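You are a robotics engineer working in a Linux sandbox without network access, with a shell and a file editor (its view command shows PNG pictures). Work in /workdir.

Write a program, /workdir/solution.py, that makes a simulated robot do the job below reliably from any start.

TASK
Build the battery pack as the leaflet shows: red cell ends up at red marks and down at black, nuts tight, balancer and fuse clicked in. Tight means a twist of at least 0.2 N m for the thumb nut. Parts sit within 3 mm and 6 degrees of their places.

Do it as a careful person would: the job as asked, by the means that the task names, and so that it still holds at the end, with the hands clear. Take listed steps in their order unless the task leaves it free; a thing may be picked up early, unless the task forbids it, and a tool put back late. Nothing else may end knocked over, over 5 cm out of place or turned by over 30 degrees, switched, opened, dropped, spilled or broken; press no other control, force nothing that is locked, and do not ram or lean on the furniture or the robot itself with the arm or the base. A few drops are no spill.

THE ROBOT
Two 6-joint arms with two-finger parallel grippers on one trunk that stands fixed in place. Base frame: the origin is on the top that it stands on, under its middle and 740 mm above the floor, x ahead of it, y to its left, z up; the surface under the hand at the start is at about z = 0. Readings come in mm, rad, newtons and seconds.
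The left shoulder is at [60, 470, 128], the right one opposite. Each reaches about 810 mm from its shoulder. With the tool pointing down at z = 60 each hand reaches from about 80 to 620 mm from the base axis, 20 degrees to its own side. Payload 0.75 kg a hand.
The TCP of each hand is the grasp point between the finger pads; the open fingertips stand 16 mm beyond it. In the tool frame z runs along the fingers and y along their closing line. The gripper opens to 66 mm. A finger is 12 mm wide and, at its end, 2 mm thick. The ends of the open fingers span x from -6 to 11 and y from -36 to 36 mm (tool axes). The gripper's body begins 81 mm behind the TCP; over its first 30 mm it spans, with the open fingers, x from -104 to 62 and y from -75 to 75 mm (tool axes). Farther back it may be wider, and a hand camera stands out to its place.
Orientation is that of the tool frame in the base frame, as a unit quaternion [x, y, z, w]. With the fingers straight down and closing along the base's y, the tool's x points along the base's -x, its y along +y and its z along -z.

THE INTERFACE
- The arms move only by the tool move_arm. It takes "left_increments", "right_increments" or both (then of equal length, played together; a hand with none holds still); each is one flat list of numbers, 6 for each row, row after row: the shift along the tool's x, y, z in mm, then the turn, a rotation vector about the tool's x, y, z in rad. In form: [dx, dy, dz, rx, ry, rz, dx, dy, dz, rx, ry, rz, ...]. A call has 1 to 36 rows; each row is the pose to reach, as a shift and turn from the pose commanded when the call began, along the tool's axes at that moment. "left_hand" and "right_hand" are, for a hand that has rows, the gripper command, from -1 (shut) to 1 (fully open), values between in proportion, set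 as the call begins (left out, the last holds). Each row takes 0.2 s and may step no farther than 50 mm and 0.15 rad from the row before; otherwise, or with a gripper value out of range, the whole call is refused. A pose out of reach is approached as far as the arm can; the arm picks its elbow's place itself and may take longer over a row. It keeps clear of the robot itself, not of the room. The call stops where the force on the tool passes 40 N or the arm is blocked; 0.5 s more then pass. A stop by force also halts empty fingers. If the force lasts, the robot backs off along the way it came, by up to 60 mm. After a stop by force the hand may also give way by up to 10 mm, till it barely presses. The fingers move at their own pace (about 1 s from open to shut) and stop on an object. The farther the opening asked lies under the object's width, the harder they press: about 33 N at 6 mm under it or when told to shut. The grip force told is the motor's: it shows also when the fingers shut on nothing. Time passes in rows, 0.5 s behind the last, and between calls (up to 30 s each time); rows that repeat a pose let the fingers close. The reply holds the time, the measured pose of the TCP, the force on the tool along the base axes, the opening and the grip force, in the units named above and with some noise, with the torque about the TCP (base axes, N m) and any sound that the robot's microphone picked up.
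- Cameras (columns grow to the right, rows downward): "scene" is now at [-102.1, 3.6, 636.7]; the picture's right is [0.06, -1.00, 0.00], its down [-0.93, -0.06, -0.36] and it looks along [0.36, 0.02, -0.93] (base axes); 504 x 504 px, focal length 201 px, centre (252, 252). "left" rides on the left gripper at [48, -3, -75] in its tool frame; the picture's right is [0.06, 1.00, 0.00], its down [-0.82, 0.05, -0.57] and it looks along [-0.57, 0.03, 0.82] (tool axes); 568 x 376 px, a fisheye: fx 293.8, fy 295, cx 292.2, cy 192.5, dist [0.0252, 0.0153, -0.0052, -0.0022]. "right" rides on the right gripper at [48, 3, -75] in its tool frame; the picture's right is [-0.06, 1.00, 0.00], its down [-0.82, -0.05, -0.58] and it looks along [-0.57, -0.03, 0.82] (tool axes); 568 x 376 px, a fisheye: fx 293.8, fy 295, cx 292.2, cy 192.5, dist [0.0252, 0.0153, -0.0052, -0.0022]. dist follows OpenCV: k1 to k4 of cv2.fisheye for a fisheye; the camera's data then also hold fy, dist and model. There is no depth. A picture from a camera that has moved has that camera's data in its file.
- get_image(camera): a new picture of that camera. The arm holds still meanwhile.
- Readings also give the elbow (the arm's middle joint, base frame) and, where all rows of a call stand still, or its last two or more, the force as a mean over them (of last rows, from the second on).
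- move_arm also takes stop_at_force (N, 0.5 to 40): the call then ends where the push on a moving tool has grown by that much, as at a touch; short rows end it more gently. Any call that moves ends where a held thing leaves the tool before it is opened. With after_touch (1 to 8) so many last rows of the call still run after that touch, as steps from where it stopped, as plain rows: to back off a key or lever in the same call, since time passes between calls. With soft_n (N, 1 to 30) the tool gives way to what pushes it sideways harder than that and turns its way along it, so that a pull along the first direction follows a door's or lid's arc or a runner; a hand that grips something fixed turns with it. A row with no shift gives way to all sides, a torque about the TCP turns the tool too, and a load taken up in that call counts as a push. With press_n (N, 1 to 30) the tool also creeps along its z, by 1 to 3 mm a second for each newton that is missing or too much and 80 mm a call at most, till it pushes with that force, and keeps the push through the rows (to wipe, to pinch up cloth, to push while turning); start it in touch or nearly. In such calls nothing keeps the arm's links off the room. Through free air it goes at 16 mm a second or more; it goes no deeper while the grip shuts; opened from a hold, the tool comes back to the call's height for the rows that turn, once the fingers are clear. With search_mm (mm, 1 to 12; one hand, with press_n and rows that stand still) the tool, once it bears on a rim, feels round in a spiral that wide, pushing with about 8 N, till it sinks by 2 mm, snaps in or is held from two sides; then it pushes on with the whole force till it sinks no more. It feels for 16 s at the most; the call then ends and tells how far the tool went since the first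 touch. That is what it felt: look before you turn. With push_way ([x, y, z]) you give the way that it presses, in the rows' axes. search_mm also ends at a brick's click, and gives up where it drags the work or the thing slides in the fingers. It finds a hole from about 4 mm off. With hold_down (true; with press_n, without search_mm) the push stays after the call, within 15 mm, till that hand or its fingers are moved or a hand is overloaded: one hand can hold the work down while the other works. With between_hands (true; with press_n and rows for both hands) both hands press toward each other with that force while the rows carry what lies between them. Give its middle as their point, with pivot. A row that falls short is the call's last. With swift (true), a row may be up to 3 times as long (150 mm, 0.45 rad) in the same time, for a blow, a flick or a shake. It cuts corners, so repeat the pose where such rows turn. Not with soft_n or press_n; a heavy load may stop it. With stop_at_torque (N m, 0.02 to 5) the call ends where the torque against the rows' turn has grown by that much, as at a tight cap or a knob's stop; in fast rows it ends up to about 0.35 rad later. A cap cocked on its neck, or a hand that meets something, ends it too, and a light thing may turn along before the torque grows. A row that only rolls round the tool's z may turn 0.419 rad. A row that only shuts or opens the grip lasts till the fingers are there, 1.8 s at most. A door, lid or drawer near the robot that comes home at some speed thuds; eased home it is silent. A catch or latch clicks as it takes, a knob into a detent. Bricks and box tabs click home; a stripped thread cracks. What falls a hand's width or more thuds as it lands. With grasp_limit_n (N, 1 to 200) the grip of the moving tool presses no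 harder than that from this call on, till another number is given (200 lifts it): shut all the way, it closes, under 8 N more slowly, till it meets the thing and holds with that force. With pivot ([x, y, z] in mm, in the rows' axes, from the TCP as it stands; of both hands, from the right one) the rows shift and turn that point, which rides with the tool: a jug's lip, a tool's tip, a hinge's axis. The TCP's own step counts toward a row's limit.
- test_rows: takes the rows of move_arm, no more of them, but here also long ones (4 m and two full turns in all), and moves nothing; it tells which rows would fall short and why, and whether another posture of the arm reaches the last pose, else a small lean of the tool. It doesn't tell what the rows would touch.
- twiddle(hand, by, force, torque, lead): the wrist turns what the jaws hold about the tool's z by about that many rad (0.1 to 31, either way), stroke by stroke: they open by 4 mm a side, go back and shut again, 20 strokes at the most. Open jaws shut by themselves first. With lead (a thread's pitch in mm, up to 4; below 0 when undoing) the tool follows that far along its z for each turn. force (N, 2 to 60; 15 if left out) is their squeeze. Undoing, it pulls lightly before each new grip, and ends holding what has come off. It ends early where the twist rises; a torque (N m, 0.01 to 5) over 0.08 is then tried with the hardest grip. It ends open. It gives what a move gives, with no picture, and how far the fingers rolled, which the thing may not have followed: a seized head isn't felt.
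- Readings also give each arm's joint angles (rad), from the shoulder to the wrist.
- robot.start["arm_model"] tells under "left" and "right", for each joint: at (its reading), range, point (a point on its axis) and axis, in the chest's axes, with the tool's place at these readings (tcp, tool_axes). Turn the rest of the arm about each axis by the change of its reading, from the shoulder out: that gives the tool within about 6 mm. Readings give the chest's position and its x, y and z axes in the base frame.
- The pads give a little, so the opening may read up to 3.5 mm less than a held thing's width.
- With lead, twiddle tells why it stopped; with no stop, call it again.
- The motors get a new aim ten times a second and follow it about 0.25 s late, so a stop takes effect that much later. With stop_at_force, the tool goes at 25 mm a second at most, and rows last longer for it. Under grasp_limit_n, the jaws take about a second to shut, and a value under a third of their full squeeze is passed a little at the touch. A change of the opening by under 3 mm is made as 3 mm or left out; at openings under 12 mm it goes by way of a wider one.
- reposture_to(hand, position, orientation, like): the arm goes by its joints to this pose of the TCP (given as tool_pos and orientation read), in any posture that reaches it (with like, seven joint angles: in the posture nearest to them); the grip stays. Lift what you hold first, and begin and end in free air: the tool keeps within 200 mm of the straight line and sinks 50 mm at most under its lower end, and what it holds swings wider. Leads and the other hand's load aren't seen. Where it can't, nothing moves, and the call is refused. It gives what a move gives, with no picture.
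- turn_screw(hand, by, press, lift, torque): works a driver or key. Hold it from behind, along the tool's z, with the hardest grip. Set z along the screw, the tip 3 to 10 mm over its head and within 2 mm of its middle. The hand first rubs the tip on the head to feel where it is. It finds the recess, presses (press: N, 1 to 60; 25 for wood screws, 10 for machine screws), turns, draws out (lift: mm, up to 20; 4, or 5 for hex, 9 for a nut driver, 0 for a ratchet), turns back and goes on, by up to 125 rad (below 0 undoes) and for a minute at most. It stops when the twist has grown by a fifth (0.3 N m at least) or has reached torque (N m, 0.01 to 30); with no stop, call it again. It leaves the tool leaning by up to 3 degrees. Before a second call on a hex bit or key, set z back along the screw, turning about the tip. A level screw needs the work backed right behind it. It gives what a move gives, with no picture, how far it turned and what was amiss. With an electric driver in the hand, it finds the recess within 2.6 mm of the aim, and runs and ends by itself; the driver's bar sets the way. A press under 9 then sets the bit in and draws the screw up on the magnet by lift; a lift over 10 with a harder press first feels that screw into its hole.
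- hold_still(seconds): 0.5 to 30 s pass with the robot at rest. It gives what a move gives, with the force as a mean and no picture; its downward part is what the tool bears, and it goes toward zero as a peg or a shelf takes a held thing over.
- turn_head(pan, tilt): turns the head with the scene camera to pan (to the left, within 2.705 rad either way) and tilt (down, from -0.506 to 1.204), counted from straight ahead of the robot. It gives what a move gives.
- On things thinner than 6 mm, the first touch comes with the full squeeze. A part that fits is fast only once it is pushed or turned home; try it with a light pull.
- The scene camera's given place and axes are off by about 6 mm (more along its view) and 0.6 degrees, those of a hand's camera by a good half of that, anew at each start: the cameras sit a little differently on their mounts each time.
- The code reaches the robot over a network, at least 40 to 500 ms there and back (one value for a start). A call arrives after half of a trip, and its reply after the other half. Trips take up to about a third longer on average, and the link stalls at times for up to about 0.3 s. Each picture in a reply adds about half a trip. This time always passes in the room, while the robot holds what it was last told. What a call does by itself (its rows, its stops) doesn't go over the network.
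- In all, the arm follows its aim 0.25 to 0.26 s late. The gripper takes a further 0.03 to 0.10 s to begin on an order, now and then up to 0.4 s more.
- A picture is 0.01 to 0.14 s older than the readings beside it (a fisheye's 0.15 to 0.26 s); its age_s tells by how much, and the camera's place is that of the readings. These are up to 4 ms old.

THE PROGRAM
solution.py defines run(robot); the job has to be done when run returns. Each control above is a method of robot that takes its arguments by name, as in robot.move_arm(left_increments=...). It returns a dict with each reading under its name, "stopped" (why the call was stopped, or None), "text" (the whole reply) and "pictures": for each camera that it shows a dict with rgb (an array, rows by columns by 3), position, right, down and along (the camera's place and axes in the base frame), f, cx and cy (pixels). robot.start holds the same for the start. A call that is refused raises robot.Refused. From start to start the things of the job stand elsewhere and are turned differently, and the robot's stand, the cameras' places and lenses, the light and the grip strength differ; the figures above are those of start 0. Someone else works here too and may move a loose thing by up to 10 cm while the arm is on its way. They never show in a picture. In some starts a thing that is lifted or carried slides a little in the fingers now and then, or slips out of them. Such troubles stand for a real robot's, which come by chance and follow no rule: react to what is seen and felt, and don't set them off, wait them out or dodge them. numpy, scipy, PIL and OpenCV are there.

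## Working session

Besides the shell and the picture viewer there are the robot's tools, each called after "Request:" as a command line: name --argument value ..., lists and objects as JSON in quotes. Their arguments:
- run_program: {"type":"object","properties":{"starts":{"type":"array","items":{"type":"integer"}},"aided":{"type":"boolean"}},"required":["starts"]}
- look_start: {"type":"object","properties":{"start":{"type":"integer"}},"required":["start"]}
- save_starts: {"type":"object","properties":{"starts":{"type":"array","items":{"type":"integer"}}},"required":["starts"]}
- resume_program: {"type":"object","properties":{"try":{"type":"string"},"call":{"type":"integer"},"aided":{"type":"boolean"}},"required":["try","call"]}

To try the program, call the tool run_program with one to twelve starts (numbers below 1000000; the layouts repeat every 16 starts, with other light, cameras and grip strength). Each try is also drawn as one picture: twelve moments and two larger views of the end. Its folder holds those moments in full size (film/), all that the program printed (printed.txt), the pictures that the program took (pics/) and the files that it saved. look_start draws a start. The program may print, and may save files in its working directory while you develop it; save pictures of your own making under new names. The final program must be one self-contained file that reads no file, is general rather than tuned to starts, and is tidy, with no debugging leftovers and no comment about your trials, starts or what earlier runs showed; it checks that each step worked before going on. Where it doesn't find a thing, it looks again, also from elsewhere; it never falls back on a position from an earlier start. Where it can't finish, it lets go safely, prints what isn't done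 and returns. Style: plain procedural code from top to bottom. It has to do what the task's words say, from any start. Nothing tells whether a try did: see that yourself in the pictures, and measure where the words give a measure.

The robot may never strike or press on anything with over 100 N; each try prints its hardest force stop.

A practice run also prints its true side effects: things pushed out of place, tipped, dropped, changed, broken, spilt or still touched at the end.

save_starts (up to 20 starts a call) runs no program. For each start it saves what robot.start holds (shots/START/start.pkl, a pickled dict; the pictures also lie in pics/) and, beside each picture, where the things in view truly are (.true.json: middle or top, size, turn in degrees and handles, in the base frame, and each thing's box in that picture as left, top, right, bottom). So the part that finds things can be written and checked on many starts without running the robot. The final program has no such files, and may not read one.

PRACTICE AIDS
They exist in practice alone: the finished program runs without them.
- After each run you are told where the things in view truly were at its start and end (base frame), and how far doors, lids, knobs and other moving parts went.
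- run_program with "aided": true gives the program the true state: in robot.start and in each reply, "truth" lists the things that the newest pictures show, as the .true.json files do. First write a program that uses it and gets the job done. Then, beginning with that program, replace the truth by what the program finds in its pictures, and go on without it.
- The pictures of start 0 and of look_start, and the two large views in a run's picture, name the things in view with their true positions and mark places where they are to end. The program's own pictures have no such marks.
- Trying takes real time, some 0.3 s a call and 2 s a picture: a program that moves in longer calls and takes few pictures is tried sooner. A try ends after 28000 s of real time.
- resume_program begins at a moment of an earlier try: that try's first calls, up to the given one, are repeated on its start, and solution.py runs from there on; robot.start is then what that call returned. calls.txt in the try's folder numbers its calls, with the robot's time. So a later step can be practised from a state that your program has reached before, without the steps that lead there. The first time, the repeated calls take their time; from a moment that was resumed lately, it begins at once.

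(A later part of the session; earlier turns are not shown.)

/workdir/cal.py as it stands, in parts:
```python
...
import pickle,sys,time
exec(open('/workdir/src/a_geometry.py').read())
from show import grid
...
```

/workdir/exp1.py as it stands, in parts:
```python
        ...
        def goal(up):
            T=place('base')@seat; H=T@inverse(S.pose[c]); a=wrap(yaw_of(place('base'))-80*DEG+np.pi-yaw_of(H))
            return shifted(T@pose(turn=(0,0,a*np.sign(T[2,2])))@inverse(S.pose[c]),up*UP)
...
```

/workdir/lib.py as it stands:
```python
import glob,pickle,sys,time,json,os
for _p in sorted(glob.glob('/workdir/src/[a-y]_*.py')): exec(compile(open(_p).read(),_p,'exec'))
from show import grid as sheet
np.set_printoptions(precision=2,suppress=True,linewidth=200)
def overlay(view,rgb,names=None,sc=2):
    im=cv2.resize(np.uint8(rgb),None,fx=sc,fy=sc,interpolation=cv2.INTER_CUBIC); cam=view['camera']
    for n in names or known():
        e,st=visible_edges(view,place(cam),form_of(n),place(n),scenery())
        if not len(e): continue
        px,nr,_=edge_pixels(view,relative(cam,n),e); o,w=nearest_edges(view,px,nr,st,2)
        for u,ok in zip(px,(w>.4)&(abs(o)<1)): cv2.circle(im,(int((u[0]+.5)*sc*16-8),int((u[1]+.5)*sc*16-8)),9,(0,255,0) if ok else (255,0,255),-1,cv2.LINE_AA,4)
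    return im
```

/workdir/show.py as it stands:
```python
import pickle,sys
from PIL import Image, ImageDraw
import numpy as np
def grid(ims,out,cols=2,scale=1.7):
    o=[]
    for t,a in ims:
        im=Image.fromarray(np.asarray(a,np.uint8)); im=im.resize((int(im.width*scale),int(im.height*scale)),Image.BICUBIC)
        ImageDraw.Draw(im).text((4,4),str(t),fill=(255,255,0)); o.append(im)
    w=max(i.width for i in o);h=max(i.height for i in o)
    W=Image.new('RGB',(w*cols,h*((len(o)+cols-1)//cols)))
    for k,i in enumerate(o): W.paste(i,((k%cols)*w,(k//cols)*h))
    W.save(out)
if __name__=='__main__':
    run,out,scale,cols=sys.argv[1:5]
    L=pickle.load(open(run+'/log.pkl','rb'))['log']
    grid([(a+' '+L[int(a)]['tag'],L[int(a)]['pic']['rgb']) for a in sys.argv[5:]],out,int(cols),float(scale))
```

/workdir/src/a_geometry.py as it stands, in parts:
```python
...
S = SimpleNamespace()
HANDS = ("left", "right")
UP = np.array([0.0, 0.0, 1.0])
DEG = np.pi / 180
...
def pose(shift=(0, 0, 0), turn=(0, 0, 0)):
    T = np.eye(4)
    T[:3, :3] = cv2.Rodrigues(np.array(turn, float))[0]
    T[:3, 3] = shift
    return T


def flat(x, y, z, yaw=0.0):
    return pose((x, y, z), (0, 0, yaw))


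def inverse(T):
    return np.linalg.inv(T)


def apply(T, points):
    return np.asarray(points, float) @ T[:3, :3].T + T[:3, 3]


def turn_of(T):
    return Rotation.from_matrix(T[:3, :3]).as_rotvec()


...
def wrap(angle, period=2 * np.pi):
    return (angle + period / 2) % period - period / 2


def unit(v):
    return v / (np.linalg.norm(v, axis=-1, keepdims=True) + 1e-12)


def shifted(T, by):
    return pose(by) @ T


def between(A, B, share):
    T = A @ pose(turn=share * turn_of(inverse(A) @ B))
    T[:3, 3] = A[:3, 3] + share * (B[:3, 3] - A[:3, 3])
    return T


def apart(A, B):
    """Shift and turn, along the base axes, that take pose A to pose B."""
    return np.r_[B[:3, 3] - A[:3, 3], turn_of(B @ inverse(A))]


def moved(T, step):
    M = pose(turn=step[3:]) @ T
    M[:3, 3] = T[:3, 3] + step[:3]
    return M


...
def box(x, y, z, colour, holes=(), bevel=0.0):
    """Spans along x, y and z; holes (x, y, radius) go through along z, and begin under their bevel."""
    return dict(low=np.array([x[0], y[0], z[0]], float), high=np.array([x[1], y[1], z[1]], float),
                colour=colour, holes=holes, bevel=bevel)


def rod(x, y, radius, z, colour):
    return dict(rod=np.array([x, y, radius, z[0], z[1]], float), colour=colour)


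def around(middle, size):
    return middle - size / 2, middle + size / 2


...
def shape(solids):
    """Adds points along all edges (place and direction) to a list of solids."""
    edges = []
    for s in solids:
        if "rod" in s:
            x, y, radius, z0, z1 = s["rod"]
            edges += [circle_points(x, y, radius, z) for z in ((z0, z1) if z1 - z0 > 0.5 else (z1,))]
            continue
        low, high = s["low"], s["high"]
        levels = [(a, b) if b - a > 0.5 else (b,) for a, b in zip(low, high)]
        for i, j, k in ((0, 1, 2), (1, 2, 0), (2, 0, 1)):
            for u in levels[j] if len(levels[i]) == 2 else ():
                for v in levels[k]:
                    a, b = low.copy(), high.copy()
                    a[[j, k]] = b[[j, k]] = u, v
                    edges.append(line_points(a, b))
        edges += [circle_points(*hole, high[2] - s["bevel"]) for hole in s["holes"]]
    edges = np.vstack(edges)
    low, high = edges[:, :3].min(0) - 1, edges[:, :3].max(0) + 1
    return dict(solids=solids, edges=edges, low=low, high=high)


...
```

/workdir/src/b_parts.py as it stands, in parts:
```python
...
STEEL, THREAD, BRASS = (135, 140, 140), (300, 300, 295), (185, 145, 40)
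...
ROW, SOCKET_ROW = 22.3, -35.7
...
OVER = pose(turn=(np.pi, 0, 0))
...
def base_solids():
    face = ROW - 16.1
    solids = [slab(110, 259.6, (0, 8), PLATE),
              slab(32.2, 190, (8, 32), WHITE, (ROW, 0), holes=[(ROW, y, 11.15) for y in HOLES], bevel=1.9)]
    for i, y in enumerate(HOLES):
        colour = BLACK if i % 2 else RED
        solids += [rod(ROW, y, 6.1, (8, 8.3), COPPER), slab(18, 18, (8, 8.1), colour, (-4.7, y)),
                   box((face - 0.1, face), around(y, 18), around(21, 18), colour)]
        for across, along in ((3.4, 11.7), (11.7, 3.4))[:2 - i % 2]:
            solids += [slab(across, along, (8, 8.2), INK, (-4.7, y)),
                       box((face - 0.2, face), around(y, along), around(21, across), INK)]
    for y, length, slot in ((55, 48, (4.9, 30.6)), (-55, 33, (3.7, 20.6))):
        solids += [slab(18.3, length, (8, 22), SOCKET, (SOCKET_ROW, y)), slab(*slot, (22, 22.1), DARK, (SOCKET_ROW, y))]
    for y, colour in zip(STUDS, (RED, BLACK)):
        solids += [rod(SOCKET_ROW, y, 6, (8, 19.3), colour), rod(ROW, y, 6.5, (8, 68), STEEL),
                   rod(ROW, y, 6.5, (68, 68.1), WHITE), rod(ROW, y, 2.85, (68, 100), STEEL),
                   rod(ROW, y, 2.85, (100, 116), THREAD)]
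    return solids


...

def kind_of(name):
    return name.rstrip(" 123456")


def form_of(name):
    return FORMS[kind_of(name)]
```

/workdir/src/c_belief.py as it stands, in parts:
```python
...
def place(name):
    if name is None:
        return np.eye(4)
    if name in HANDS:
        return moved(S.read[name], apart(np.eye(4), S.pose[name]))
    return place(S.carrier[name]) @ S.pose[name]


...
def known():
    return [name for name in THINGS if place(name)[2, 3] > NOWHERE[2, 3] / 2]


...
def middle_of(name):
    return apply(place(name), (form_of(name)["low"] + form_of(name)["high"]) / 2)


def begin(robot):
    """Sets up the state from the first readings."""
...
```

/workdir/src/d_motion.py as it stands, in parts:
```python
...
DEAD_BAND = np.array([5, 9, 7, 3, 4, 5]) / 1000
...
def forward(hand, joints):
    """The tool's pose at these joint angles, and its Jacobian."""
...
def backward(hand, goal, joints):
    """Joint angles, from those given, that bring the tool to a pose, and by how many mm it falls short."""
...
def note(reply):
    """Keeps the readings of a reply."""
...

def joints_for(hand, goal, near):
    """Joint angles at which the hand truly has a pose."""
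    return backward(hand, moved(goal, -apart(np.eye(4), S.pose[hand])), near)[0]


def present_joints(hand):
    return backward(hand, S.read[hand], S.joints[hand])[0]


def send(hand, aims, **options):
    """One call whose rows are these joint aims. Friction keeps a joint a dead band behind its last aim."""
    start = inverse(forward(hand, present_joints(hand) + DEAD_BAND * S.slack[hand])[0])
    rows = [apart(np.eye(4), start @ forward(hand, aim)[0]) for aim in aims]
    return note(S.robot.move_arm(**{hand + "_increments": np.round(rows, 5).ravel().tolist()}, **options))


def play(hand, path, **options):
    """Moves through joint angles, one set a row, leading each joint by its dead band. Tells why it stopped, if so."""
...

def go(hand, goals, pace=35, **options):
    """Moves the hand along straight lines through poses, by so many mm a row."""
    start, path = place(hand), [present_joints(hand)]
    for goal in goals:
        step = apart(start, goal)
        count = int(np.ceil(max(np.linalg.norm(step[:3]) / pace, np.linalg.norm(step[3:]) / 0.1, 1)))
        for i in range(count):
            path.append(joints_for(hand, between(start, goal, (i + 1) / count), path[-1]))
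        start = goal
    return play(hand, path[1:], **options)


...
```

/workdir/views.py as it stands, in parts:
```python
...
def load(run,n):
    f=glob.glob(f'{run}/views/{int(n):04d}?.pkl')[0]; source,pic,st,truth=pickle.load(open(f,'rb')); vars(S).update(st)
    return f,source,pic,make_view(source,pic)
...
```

View /workdir/v/a.png

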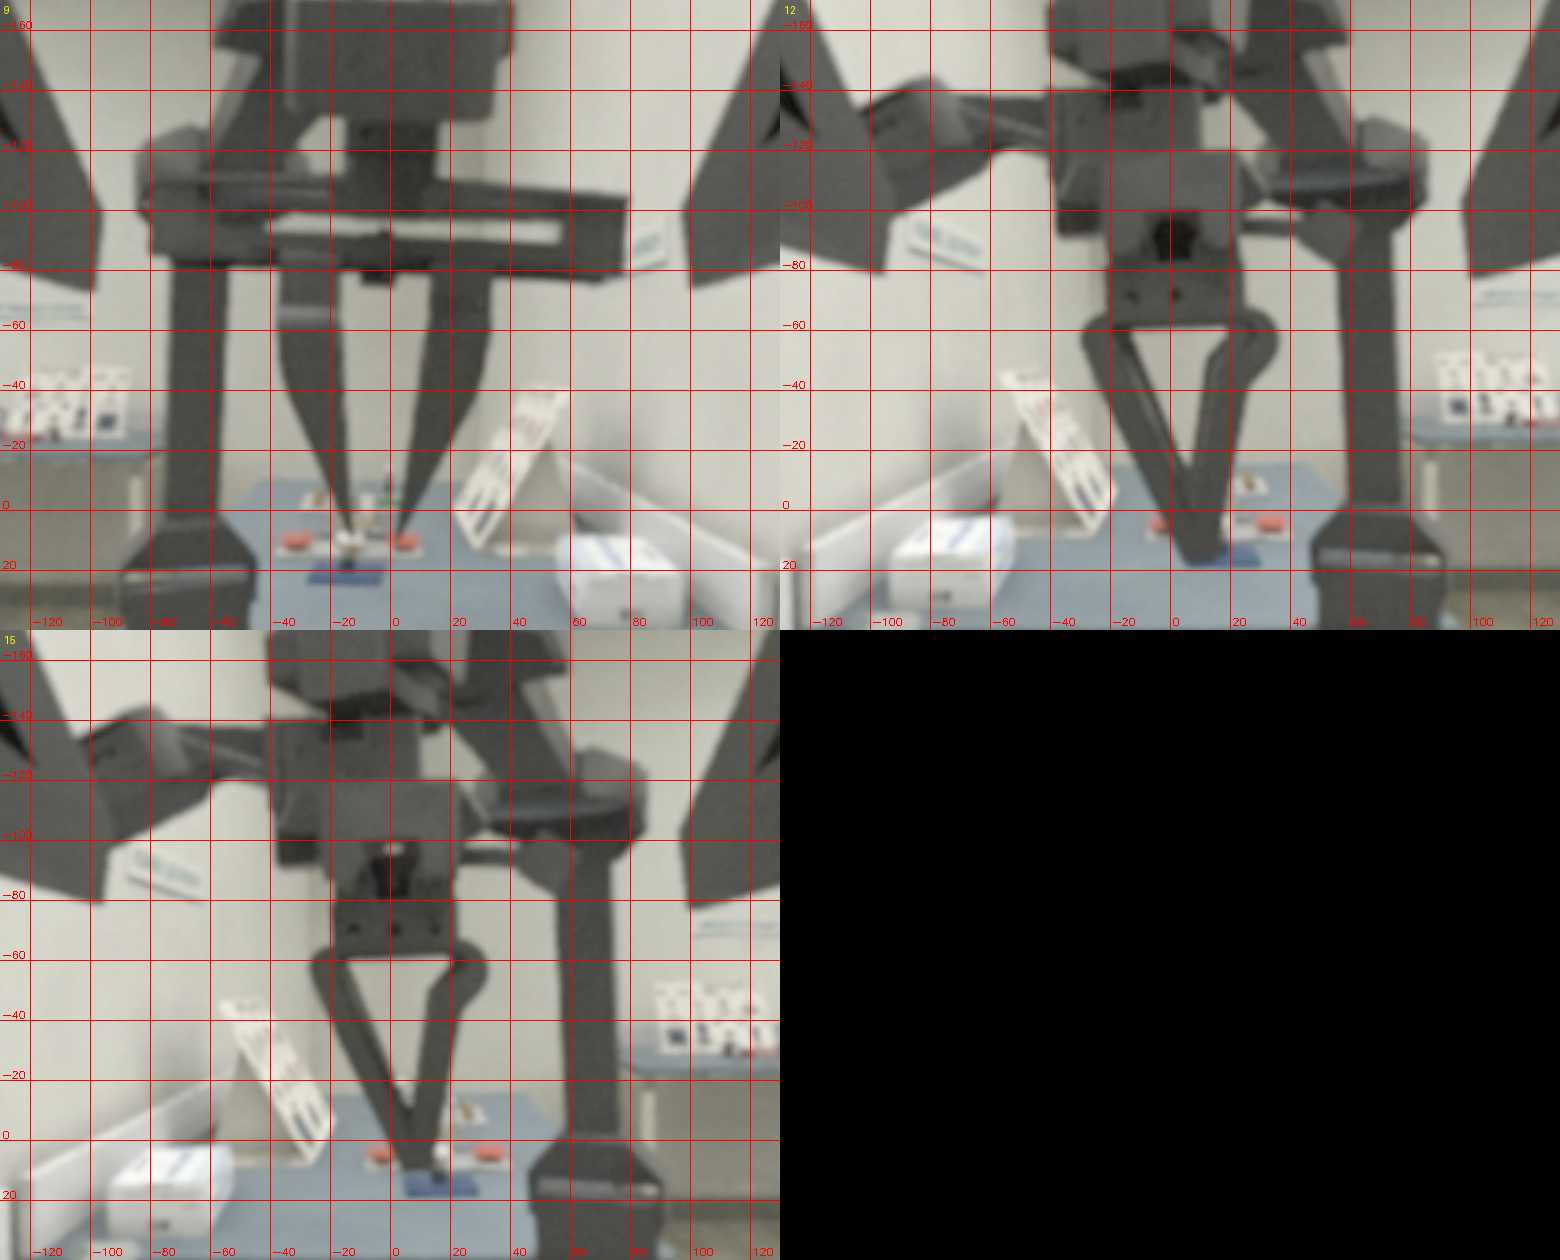

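```bash
cd /workdir && python3 - <<'E'
import re
p='src/a_geometry.py'; s=open(p).read()
s=s.replace('''    return dict(rod=np.array([x, y, radius, z[0], z[1]], float), colour=colour)
''','''    return dict(box(around(x, 2 * radius), around(y, 2 * radius), z, colour), rod=np.array([x, y, radius, *z], float))
''')
s=s.replace('''    return dict(solids=solids, edges=edges, low=low, high=high)
''','''    return dict(solids=solids, edges=edges, low=low, high=high, boxes=np.array([(s["low"], s["high"]) for s in solids]))


def corners_of(boxes):
    return np.vstack([np.where(pick, boxes[:, 0], boxes[:, 1]) for pick in np.ndindex(2, 2, 2)])


def room_between(boxes, points):
    """How far the nearest point stays outside the boxes (below 0: inside)."""
    return np.maximum(boxes[:, None, 0] - points, points - boxes[:, None, 1]).max(2).min(initial=1000)
''')
open(p,'w').write(s)
p='src/b_parts.py'; s=open(p).read()
s=s.replace('''rod(ROW, y, 2.85, (68, 100), STEEL),
                   rod(ROW, y, 2.85, (100, 116), THREAD)]''','''rod(ROW, y, 2.9, (68, 99), STEEL),
                   rod(ROW, y, 2.9, (99, 113), THREAD)]''')
s=s.replace('''

def kind_of(name):''','''TIP = np.array([2.2, 0, 16.3])


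def hand_boxes(gap):
    """The gripper as boxes in the tool frame."""
    boxes = [((-23, -78, -125), (23, 78, -80)), ((-42, -42, -240), (42, 42, -92)),
             ((-105, -30, -145), (-42, 30, -98)), ((23, -24, -105), (66, 24, -68))]
    depths = (0, 3, 7, 12, 20, 30, 45, 60, 97)
    for near, far in zip(depths, depths[1:]):
        inner, outer = gap / 2 + 0.1 * near, gap / 2 + min(2.4 + 0.44 * far, 28)
        boxes += [((-min(2.7 + 0.365 * far, 28), y0, TIP[2] - far), (min(7.2 + 0.28 * far, 29), y1, TIP[2] - near))
                  for y0, y1 in ((inner, outer), (-outer, -inner))]
    return np.array(boxes, float)


def kind_of(name):''')
open(p,'w').write(s)
p='src/d_motion.py'; s=open(p).read()
s=s[:s.index('def go(hand')]+'''def line(hand, joints, goal, pace=35):
    """Joint angles along a straight line from those given to a pose, so many mm apart."""
    start, path = true_pose(hand, joints), [joints]
    step = apart(start, goal)
    count = int(max(np.linalg.norm(step[:3]) / pace, np.linalg.norm(step[3:]) / 0.1)) + 1
    for i in range(count):
        path.append(joints_for(hand, between(start, goal, (i + 1) / count), path[-1]))
    return path[1:]


def go(hand, goal, pace=35, **options):
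    return play(hand, line(hand, present_joints(hand), goal, pace), **options)


def swing(hand, start, end):
    """Joint angles from one set to another, with the tool kept on a straight line that bends round the mast."""
    a, b = (forward(hand, joints)[0][:3, 3] for joints in (start, end))
    least = min(200, np.hypot(*a[:2]), np.hypot(*b[:2]))
    count = int(max(np.linalg.norm(b - a) / 32, abs(end - start)[[0, 3, 4, 5]].sum() / 0.12, abs(end - start).max() / 0.1)) + 1
    path = []
    for share in np.arange(1, count + 1) / count:
        joints = start + share * (end - start)
        T, point = forward(hand, joints)[0], a + share * (b - a)
        T[:3, 3] = np.r_[point[:2] * max(1, least / np.hypot(*point[:2])), point[2]]
        path.append(backward(hand, T, joints)[0])
    return path


def ease_to(hand, goal, offset):
    """Comes to a pose near by from a little way off, slowing down, so that friction holds each joint on a known side.
    The offset (joint angles) is added to the last aim. Returns by how much the joints stay short of the pose."""
    wanted = joints_for(hand, goal, present_joints(hand))
    down = joints_for(hand, shifted(goal, -8 * UP), wanted) - wanted
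    side = np.where(abs(down) > 0.002, np.sign(down), 1)
    away, last = side * np.maximum(abs(down), 3.2 * DEAD_BAND), wanted + side * DEAD_BAND + offset
    send(hand, [last - share * away for share in (0.6, 1, 1, 0.7, 0.4, 0.2, 0.08, 0, 0)])
    S.slack[hand] = side
    return wanted - present_joints(hand)


def set_grip(hand, gap, **options):
    """Opens or shuts the fingers to a gap in mm."""
    return note(S.robot.move_arm(**{hand + "_increments": [0.0] * 12}, **opening(hand, gap), **options))


def opening(hand, gap):
    return {hand + "_hand": min(gap / 33 - 1, 1)}


def downward(point, yaw, lean=0.0):
    """The hand pointing down, its camera toward -x at yaw 0, leaning so that the fingers point away from the camera."""
    return flat(*point, yaw) @ pose(turn=(0, np.pi - lean, 0))


def bearing(hand, point):
    way = point - S.arm[hand].points[0]
    return np.arctan2(way[1], way[0])


def wrist_at(T):
    return apply(T, (0, 0, -200))


def stretch(hand, T):
    return np.linalg.norm(wrist_at(T) - S.arm[hand].points[1])


def posture(hand, goal):
    """Joint angles for a pose with the elbow up and the forearm rolled least, and by how many mm they fall short."""
    arm, wrist = S.arm[hand], wrist_at(goal)
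    swivel = bearing(hand, wrist) - bearing(hand, wrist_at(arm.tool))
    level = flat(*wrist, swivel) @ shifted(arm.tool, -wrist_at(arm.tool))
    joints = backward(hand, level, arm.at + np.eye(6)[0] * swivel * arm.axes[0, 2])[0] * (1, 1, 1, 0, 0, 0)
    T, J = forward(hand, joints)
    z, x = (T[:3, :3].T @ goal[:3, :3]).T[[2, 0]]
    axes = J[3:, 3:].T @ T[:3, :3]
    joints[3] = wrap(np.arctan2(z[1], z[0]), np.pi)
    joints[4] = np.arctan2(z[0] * np.cos(joints[3]) + z[1] * np.sin(joints[3]), z[2]) * np.sign(axes[1, 1])
    joints[3] *= np.sign(axes[0, 2])
    joints[5] = turn_of(inverse(forward(hand, joints)[0]) @ goal)[2] * np.sign(axes[2, 2])
    return backward(hand, goal, joints)
'''
s=s.replace('''def joints_for(hand, goal, near):
    """Joint angles at which the hand truly has a pose."""
    return backward(hand, moved(goal, -apart(np.eye(4), S.pose[hand])), near)[0]
''','''def true_pose(hand, joints):
    return moved(forward(hand, joints)[0], apart(np.eye(4), S.pose[hand]))


def joints_for(hand, goal, near):
    """Joint angles at which the hand truly has a pose."""
    return backward(hand, moved(goal, -apart(np.eye(4), S.pose[hand])), near)[0]
''')
s=s.replace("z, x = (T[:3, :3].T @ goal[:3, :3]).T[[2, 0]]\n    axes = J[3:, 3:].T @ T[:3, :3]","z, axes = goal[:3, 2] @ T[:3, :3], J[3:, 3:].T @ T[:3, :3]")
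open(p,'w').write(s)
E
cat > t2.py <<'E'
from lib import *
class R: start=pickle.load(open('shots/0/start.pkl','rb'))
begin(R)
for h in HANDS:
    T,J=forward(h,S.arm[h].at*(1,1,1,0,0,0)); print(J[3:,3:].T@T[:3,:3], wrist_at(S.arm[h].tool)-S.arm[h].points[4])
t=time.time()
for g in (downward((200,60,100),-1.4),downward((200,60,100),1.7),downward((200,0,230),-1.57,1.57),downward((200,0,230),-1.57,1.0),downward((200,0,230),-1.57,1.57)@pose(turn=(0,0,2)),downward((250,-100,80),-1.3,.5),downward((250,330,80),-1.3,-.5),downward((0,280,18),-1.3,0)):
    q,e=posture('left',g); print(q,round(e,2),round(stretch('left',g)))
print((time.time()-t)/8)
E
OMP_NUM_THREADS=1 python3 t2.py
```

```text
[[-0.  0. -1.]
 [-0.  1.  0.]
 [-0. -0. -1.]] [-0.06  0.08  0.25]
[[ 0.  0.  1.]
 [ 0.  1. -0.]
 [ 0.  0.  1.]] [-0.11  0.02  0.24]
[ 1.24  0.31  1.58 -0.    1.25 -0.16] 0.0 466
[1.24 0.31 1.58 0.   1.25 2.94] 0.0 466
[ 1.09  0.05  2.22 -0.68 -0.83  0.5 ] 0.0 321
[ 1.14 -0.04  1.92  0.9   0.47 -1.09] 0.0 393
[ 1.09  0.05  2.22 -0.67 -0.83 -1.51] 0.0 321
[ 1.24  0.6   1.27  0.04  0.78 -0.08] 0.0 521
[ 0.82  0.04  2.14 -0.23  1.42 -0.39] 0.0 342
[ 1.88 -0.22  2.6   0.    0.77  0.57] 0.0 219
0.0092257559299469
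```

```bash
cd /workdir && python3 - <<'E'
p='src/d_motion.py'; s=open(p).read()
s=s[:s.index('def posture(hand')]+'''def arm_angles(hand, wrist):
    """The arm's heading, the upper arm's dip and the elbow's bend that bring the wrist to a point."""
    shoulder, elbow, _, own_wrist = S.arm[hand].points[1:5]
    upper, fore, way = (np.linalg.norm(b - a) for a, b in ((shoulder, elbow), (elbow, own_wrist), (shoulder, wrist)))
    lift, bend = np.arccos(np.clip([(upper ** 2 + way ** 2 - fore ** 2) / (2 * upper * way),
                                    (way ** 2 - upper ** 2 - fore ** 2) / (2 * upper * fore)], -1, 1))
    return np.array([bearing(hand, wrist), -lift - np.arcsin((wrist - shoulder)[2] / way), bend])


def posture(hand, goal):
    """Joint angles for a pose, with the elbow up and the forearm rolled least."""
    arm, joints = S.arm[hand], np.zeros(6)
    change = arm_angles(hand, wrist_at(goal)) - arm_angles(hand, arm.points[4])
    joints[:3] = arm.at[:3] + change * (arm.axes[0, 2], 1, 1)
    T, J = forward(hand, joints)
    z, axes = goal[:3, 2] @ T[:3, :3], J[3:, 3:].T @ T[:3, :3]
    roll = wrap(np.arctan2(z[1], z[0]), np.pi)
    joints[3:5] = roll * axes[0, 2], np.arctan2(z[0] * np.cos(roll) + z[1] * np.sin(roll), z[2])
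    joints[5] = turn_of(inverse(forward(hand, joints)[0]) @ goal)[2] * axes[2, 2]
    return joints
'''
open(p,'w').write(s)
E
cat > src/e_plan.py <<'E'


# ---------------------------------------------------------------- choosing hands and grips

PAD = np.array([2.2, 0, 11])
CLEAR_HEIGHT, LONGEST_STRETCH = 130, 596
LEANS = (0, 12, -12, 24, -24, 36, -36, 48, -48)


def pinch(width, height, yaw=90 * DEG, side=np.eye(4), offset=0.0, leans=LEANS, price=0.0):
    """A place to pinch a part: how wide it is there, and the pose of the pads' middle on it."""
    return SimpleNamespace(width=width, leans=leans, price=price,
                           pads=flat(0, 0, height) @ side @ downward((0, 0, 0), yaw) @ pose((offset, 0, 0)))


PINCHES = {
    "cell": [pinch(21, 55), pinch(21, 15, side=OVER)],
    "frame": [pinch(32.3, 6.8)],
    "bar": [pinch(32.2, 6.8)],
    "link": [pinch(16, 7.5)],
    "nut": [pinch(25.8, 7.5, offset=PAD[0], leans=(0,))],
    "balancer": [pinch(14, 31), pinch(44, 31, yaw=0)],
    "fuse": [pinch(12, 23), pinch(29, 23, yaw=0)],
}


def other(hand):
    return HANDS[1 - HANDS.index(hand)]


def alike_turns(name):
    """The turns about its own z that leave a part looking the same."""
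    count = 24 if kind_of(name) in ("cell", "nut") else 2
    return [flat(0, 0, 0, 2 * np.pi * i / count) for i in range(count)]


def grips_of(name):
    """All ways to hold a part, the plainest first."""
    grips = []
    for p in PINCHES[kind_of(name)]:
        for lean in np.array(p.leans) * DEG:
            shallower = max(0, 5.3 * (np.cos(lean) - 1) + 5 * abs(np.sin(lean)))
            grips.append(SimpleNamespace(width=p.width, price=p.price + abs(lean) / (12 * DEG),
                                         hand=p.pads @ pose((0, 0, -shallower), (0, lean, 0)) @ pose(-PAD)))
    return sorted(grips, key=lambda grip: grip.price)


def clearance(T, gap, but):
    """The room between a hand at this pose and the table, the leaflet and all things but one."""
    boxes = hand_boxes(gap)
    corners = apply(T, corners_of(boxes))
    leaflet = middle_of("base")[0] + 85 + 0.55 * corners[:, 2]
    room = min(corners[:, 2].min(), (leaflet - corners[:, 0]).min())
    for name in known():
        form, at = form_of(name), place(name)
        if name != but and room_between(form["boxes"], apply(inverse(at), T[None, :3, 3])) < 200:
            room = min(room, room_between(boxes, apply(inverse(T) @ at, form["edges"][::4, :3])),
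                       room_between(form["boxes"], apply(inverse(at), corners)))
    return room


def overhead(T, name, part):
    """A pose of the hand raised till it, and a part that rides with it, clear all that stands on the table."""
    lowest = apply(T, corners_of(hand_boxes(30)))[:, 2].min()
    if name:
        lowest = min(lowest, apply(part, corners_of(form_of(name)["boxes"]))[:, 2].min())
    return shifted(T, max(0, CLEAR_HEIGHT - lowest) * UP)


def strain(hand, T):
    """How awkward a pose is for the arm; infinite if it is out of reach."""
    if stretch(hand, T) > LONGEST_STRETCH:
        return np.inf
    joints = posture(hand, T)
    if (joints < S.arm[hand].limits[0] + 0.1).any() or (joints > S.arm[hand].limits[1] - 0.1).any():
        return np.inf
    return (max(0, stretch(hand, T) - 560) / 15 + 0.5 * abs(joints[3]) + 10 * max(0, 0.35 - abs(joints[4]))
            + 0.15 * joints[5] ** 2)


def best_turn(hand, name, part, hold, gap, turn_price=0.0):
    """Of the alike turns of a part at a pose, the one that suits a hand which holds it so, and its price."""
    options = []
    for turn in alike_turns(name):
        T = part @ turn @ hold
        if T[2, 2] < 0.1 and stretch(hand, overhead(T, name, part)) < LONGEST_STRETCH:
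            turned = np.linalg.norm(turn_of(inverse(place(name)) @ part @ turn))
            options.append((strain(hand, T) + turn_price * turned, part @ turn))
    best = (np.inf, None)
    for price, turned in sorted(options, key=lambda option: option[0]):
        if price < best[0] and clearance(turned @ hold, gap, name) > 0.3:
            price += 0.3 * max(0, 5 - clearance(shifted(turned @ hold, 5 * UP), gap, name))
            best = min(best, (price, turned), key=lambda option: option[0])
    return best


def meeting(giver, name, held, grip):
    """Where a hand that holds a part so (its pose on the part) can offer it to the other for a grip:
    the price, and the poses of both hands."""
    taker, best = other(giver), (np.inf, None, None)
    across = unit((S.arm[taker].points[0] - S.arm[giver].points[0]))
    giving, taking = hand_boxes(grip.width), hand_boxes(grip.width + 16)
    for turn in alike_turns(name)[::max(1, len(alike_turns(name)) // 4)]:
        G = inverse(held) @ turn @ grip.hand
        if min(room_between(giving, apply(G, corners_of(taking))), room_between(taking, apply(inverse(G), corners_of(giving)))) < 3:
            continue
        level = pose(turn=Rotation.align_vectors([across], [unit(UP - G[:3, 2])])[0].as_rotvec())
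        for roll in np.arange(12) * np.pi / 6:
            T = pose(turn=roll * across) @ level
            T = shifted(T, (170, 0, 240) - apply(T, G[:3, 3] / 2))
            price = strain(giver, T) + strain(taker, T @ G) + 3 * (T[2, 2] + (T @ G)[2, 2])
            best = min(best, (price, T, T @ G), key=lambda option: option[0])
    return best


def plan(name, seat):
    """The hand and grip that take a part up, and those that put it in its seat (the same, if that can be)."""
    picks, places, best = [], [], (np.inf, None, None)
    for grip in grips_of(name):
        if grip.price > best[0]:
            break
        for hand in HANDS:
            pick_price, part = best_turn(hand, name, place(name), grip.hand, grip.width + 16)
            place_price = best_turn(hand, name, place("base") @ seat, grip.hand, grip.width + 6)[0]
            way = SimpleNamespace(hand=hand, grip=grip, part=part)
            picks.append((grip.price + pick_price, way))
            places.append((grip.price + place_price, way))
            best = min(best, (grip.price + pick_price + place_price, way, way), key=lambda option: option[0])
    if best[1]:
        return best[1:]
    pairs = [(a + b, first, second) for a, first in picks for b, second in places if a + b < np.inf and first.hand != second.hand]
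    for _, first, second in sorted(pairs, key=lambda option: option[0]):
        if meeting(first.hand, name, first.grip.hand, second.grip)[0] < np.inf:
            return first, second
    price, first = min(picks, key=lambda option: option[0])
    return first if price < np.inf else None, None
E
cat > t2.py <<'E'
from lib import *
def truth_of(k):
    return json.load(open(glob.glob(f'shots/{k}/pics/*scene.true.json')[0]))
if __name__=='__main__':
    print(json.dumps(truth_of(0))[:1500])
    class R: start=pickle.load(open('shots/0/start.pkl','rb'))
    begin(R)
    for h,sg in(('left',1),('right',-1)):
      for g in (downward((200,60*sg,100),-1.4*sg),downward((200,0,230),-1.57*sg,1.0),downward((200,0,230),-1.57*sg,1.57)@pose(turn=(0,0,2)),downward((250,-100*sg,80),-1.3*sg,.5)):
        q=posture(h,g); print(q,apart(forward(h,q)[0],g))
E
OMP_NUM_THREADS=1 python3 t2.py
```

```text
{"time_s": 0.0, "things": [{"name": "pack base", "centre": [205.0, 45.0, 58.0], "size": [260.0, 110.0, 116.0], "yaw": -88.0, "tilt": 0, "foot_top_z": [0.0, 116.0], "box": [207, 207, 284, 247]}, {"name": "round cell", "centre": [270.0, 328.0, 40.0], "size": [21.0, 21.0, 70.0], "yaw": -113.0, "tilt": 0, "foot_top_z": [5.0, 75.0], "box": [158, 196, 171, 210]}, {"name": "round cell", "centre": [238.0, 397.0, 40.0], "size": [21.0, 21.0, 70.0], "yaw": -63.0, "tilt": 180, "foot_top_z": [5.0, 75.0], "box": [135, 203, 149, 217]}, {"name": "round cell", "centre": [198.0, 301.0, 40.0], "size": [21.0, 21.0, 70.0], "yaw": -13.0, "tilt": 0, "foot_top_z": [5.0, 75.0], "box": [161, 216, 174, 229]}, {"name": "round cell", "centre": [250.0, 280.0, 40.0], "size": [21.0, 21.0, 70.0], "yaw": 37.0, "tilt": 180, "foot_top_z": [5.0, 75.0], "box": [171, 202, 183, 216]}, {"name": "round cell", "centre": [218.0, 349.0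, 40.0], "size": [21.0, 21.0, 70.0], "yaw": 87.0, "tilt": 0, "foot_top_z": [5.0, 75.0], "box": [148, 210, 161, 223]}, {"name": "round cell", "centre": [290.0, 376.0, 40.0], "size": [21.0, 21.0, 70.0], "yaw": 137.0, "tilt": 0, "foot_top_z": [5.0, 75.0], "box": [145, 191, 159, 205]}, {"name": "cell frame", "centre": [45.0, 190.0, 12.0], "size": [240.0, 32.0, 24.0], "yaw": -73.0, "tilt": 0, "foot_top_z": [0.0, 24.0], "box": [158, 260, 234, 287]}, {"name": "clamp bar", "centre": [41.0, -235.0, 5.0], "size": [240.0, 32.0, 10.0], "yaw": -83.0, "tilt": 0, "foot_top_z": [0.0, 10.0], "box": [291, 2
[ 1.24  0.31  1.58 -0.    1.25 -0.16] [-0.18 -0.13 -0.25 -0.    0.   -0.  ]
[ 1.14 -0.04  1.92  0.9   0.47 -1.09] [-0.02 -0.26 -0.07 -0.   -0.    0.  ]
[ 1.09  0.05  2.22 -0.68 -0.83 -1.5 ] [ 0.22 -0.26  0.22 -0.   -0.    0.  ]
[ 1.24  0.6   1.27  0.04  0.78 -0.08] [-0.13 -0.23 -0.18 -0.    0.   -0.  ]
[ 1.24  0.31  1.58 -0.    1.25 -0.16] [-0.01  0.15 -0.24  0.    0.    0.  ]
[ 1.14 -0.04  1.93  0.9   0.47 -1.09] [ 0.13  0.3   0.04  0.   -0.   -0.  ]
[ 1.09  0.05  2.22 -0.67 -0.83  2.5 ] [-0.01  0.21  0.23  0.    0.    0.  ]
[ 1.24  0.6   1.27  0.04  0.78 -0.08] [ 0.04  0.24 -0.14  0.    0.    0.  ]
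```

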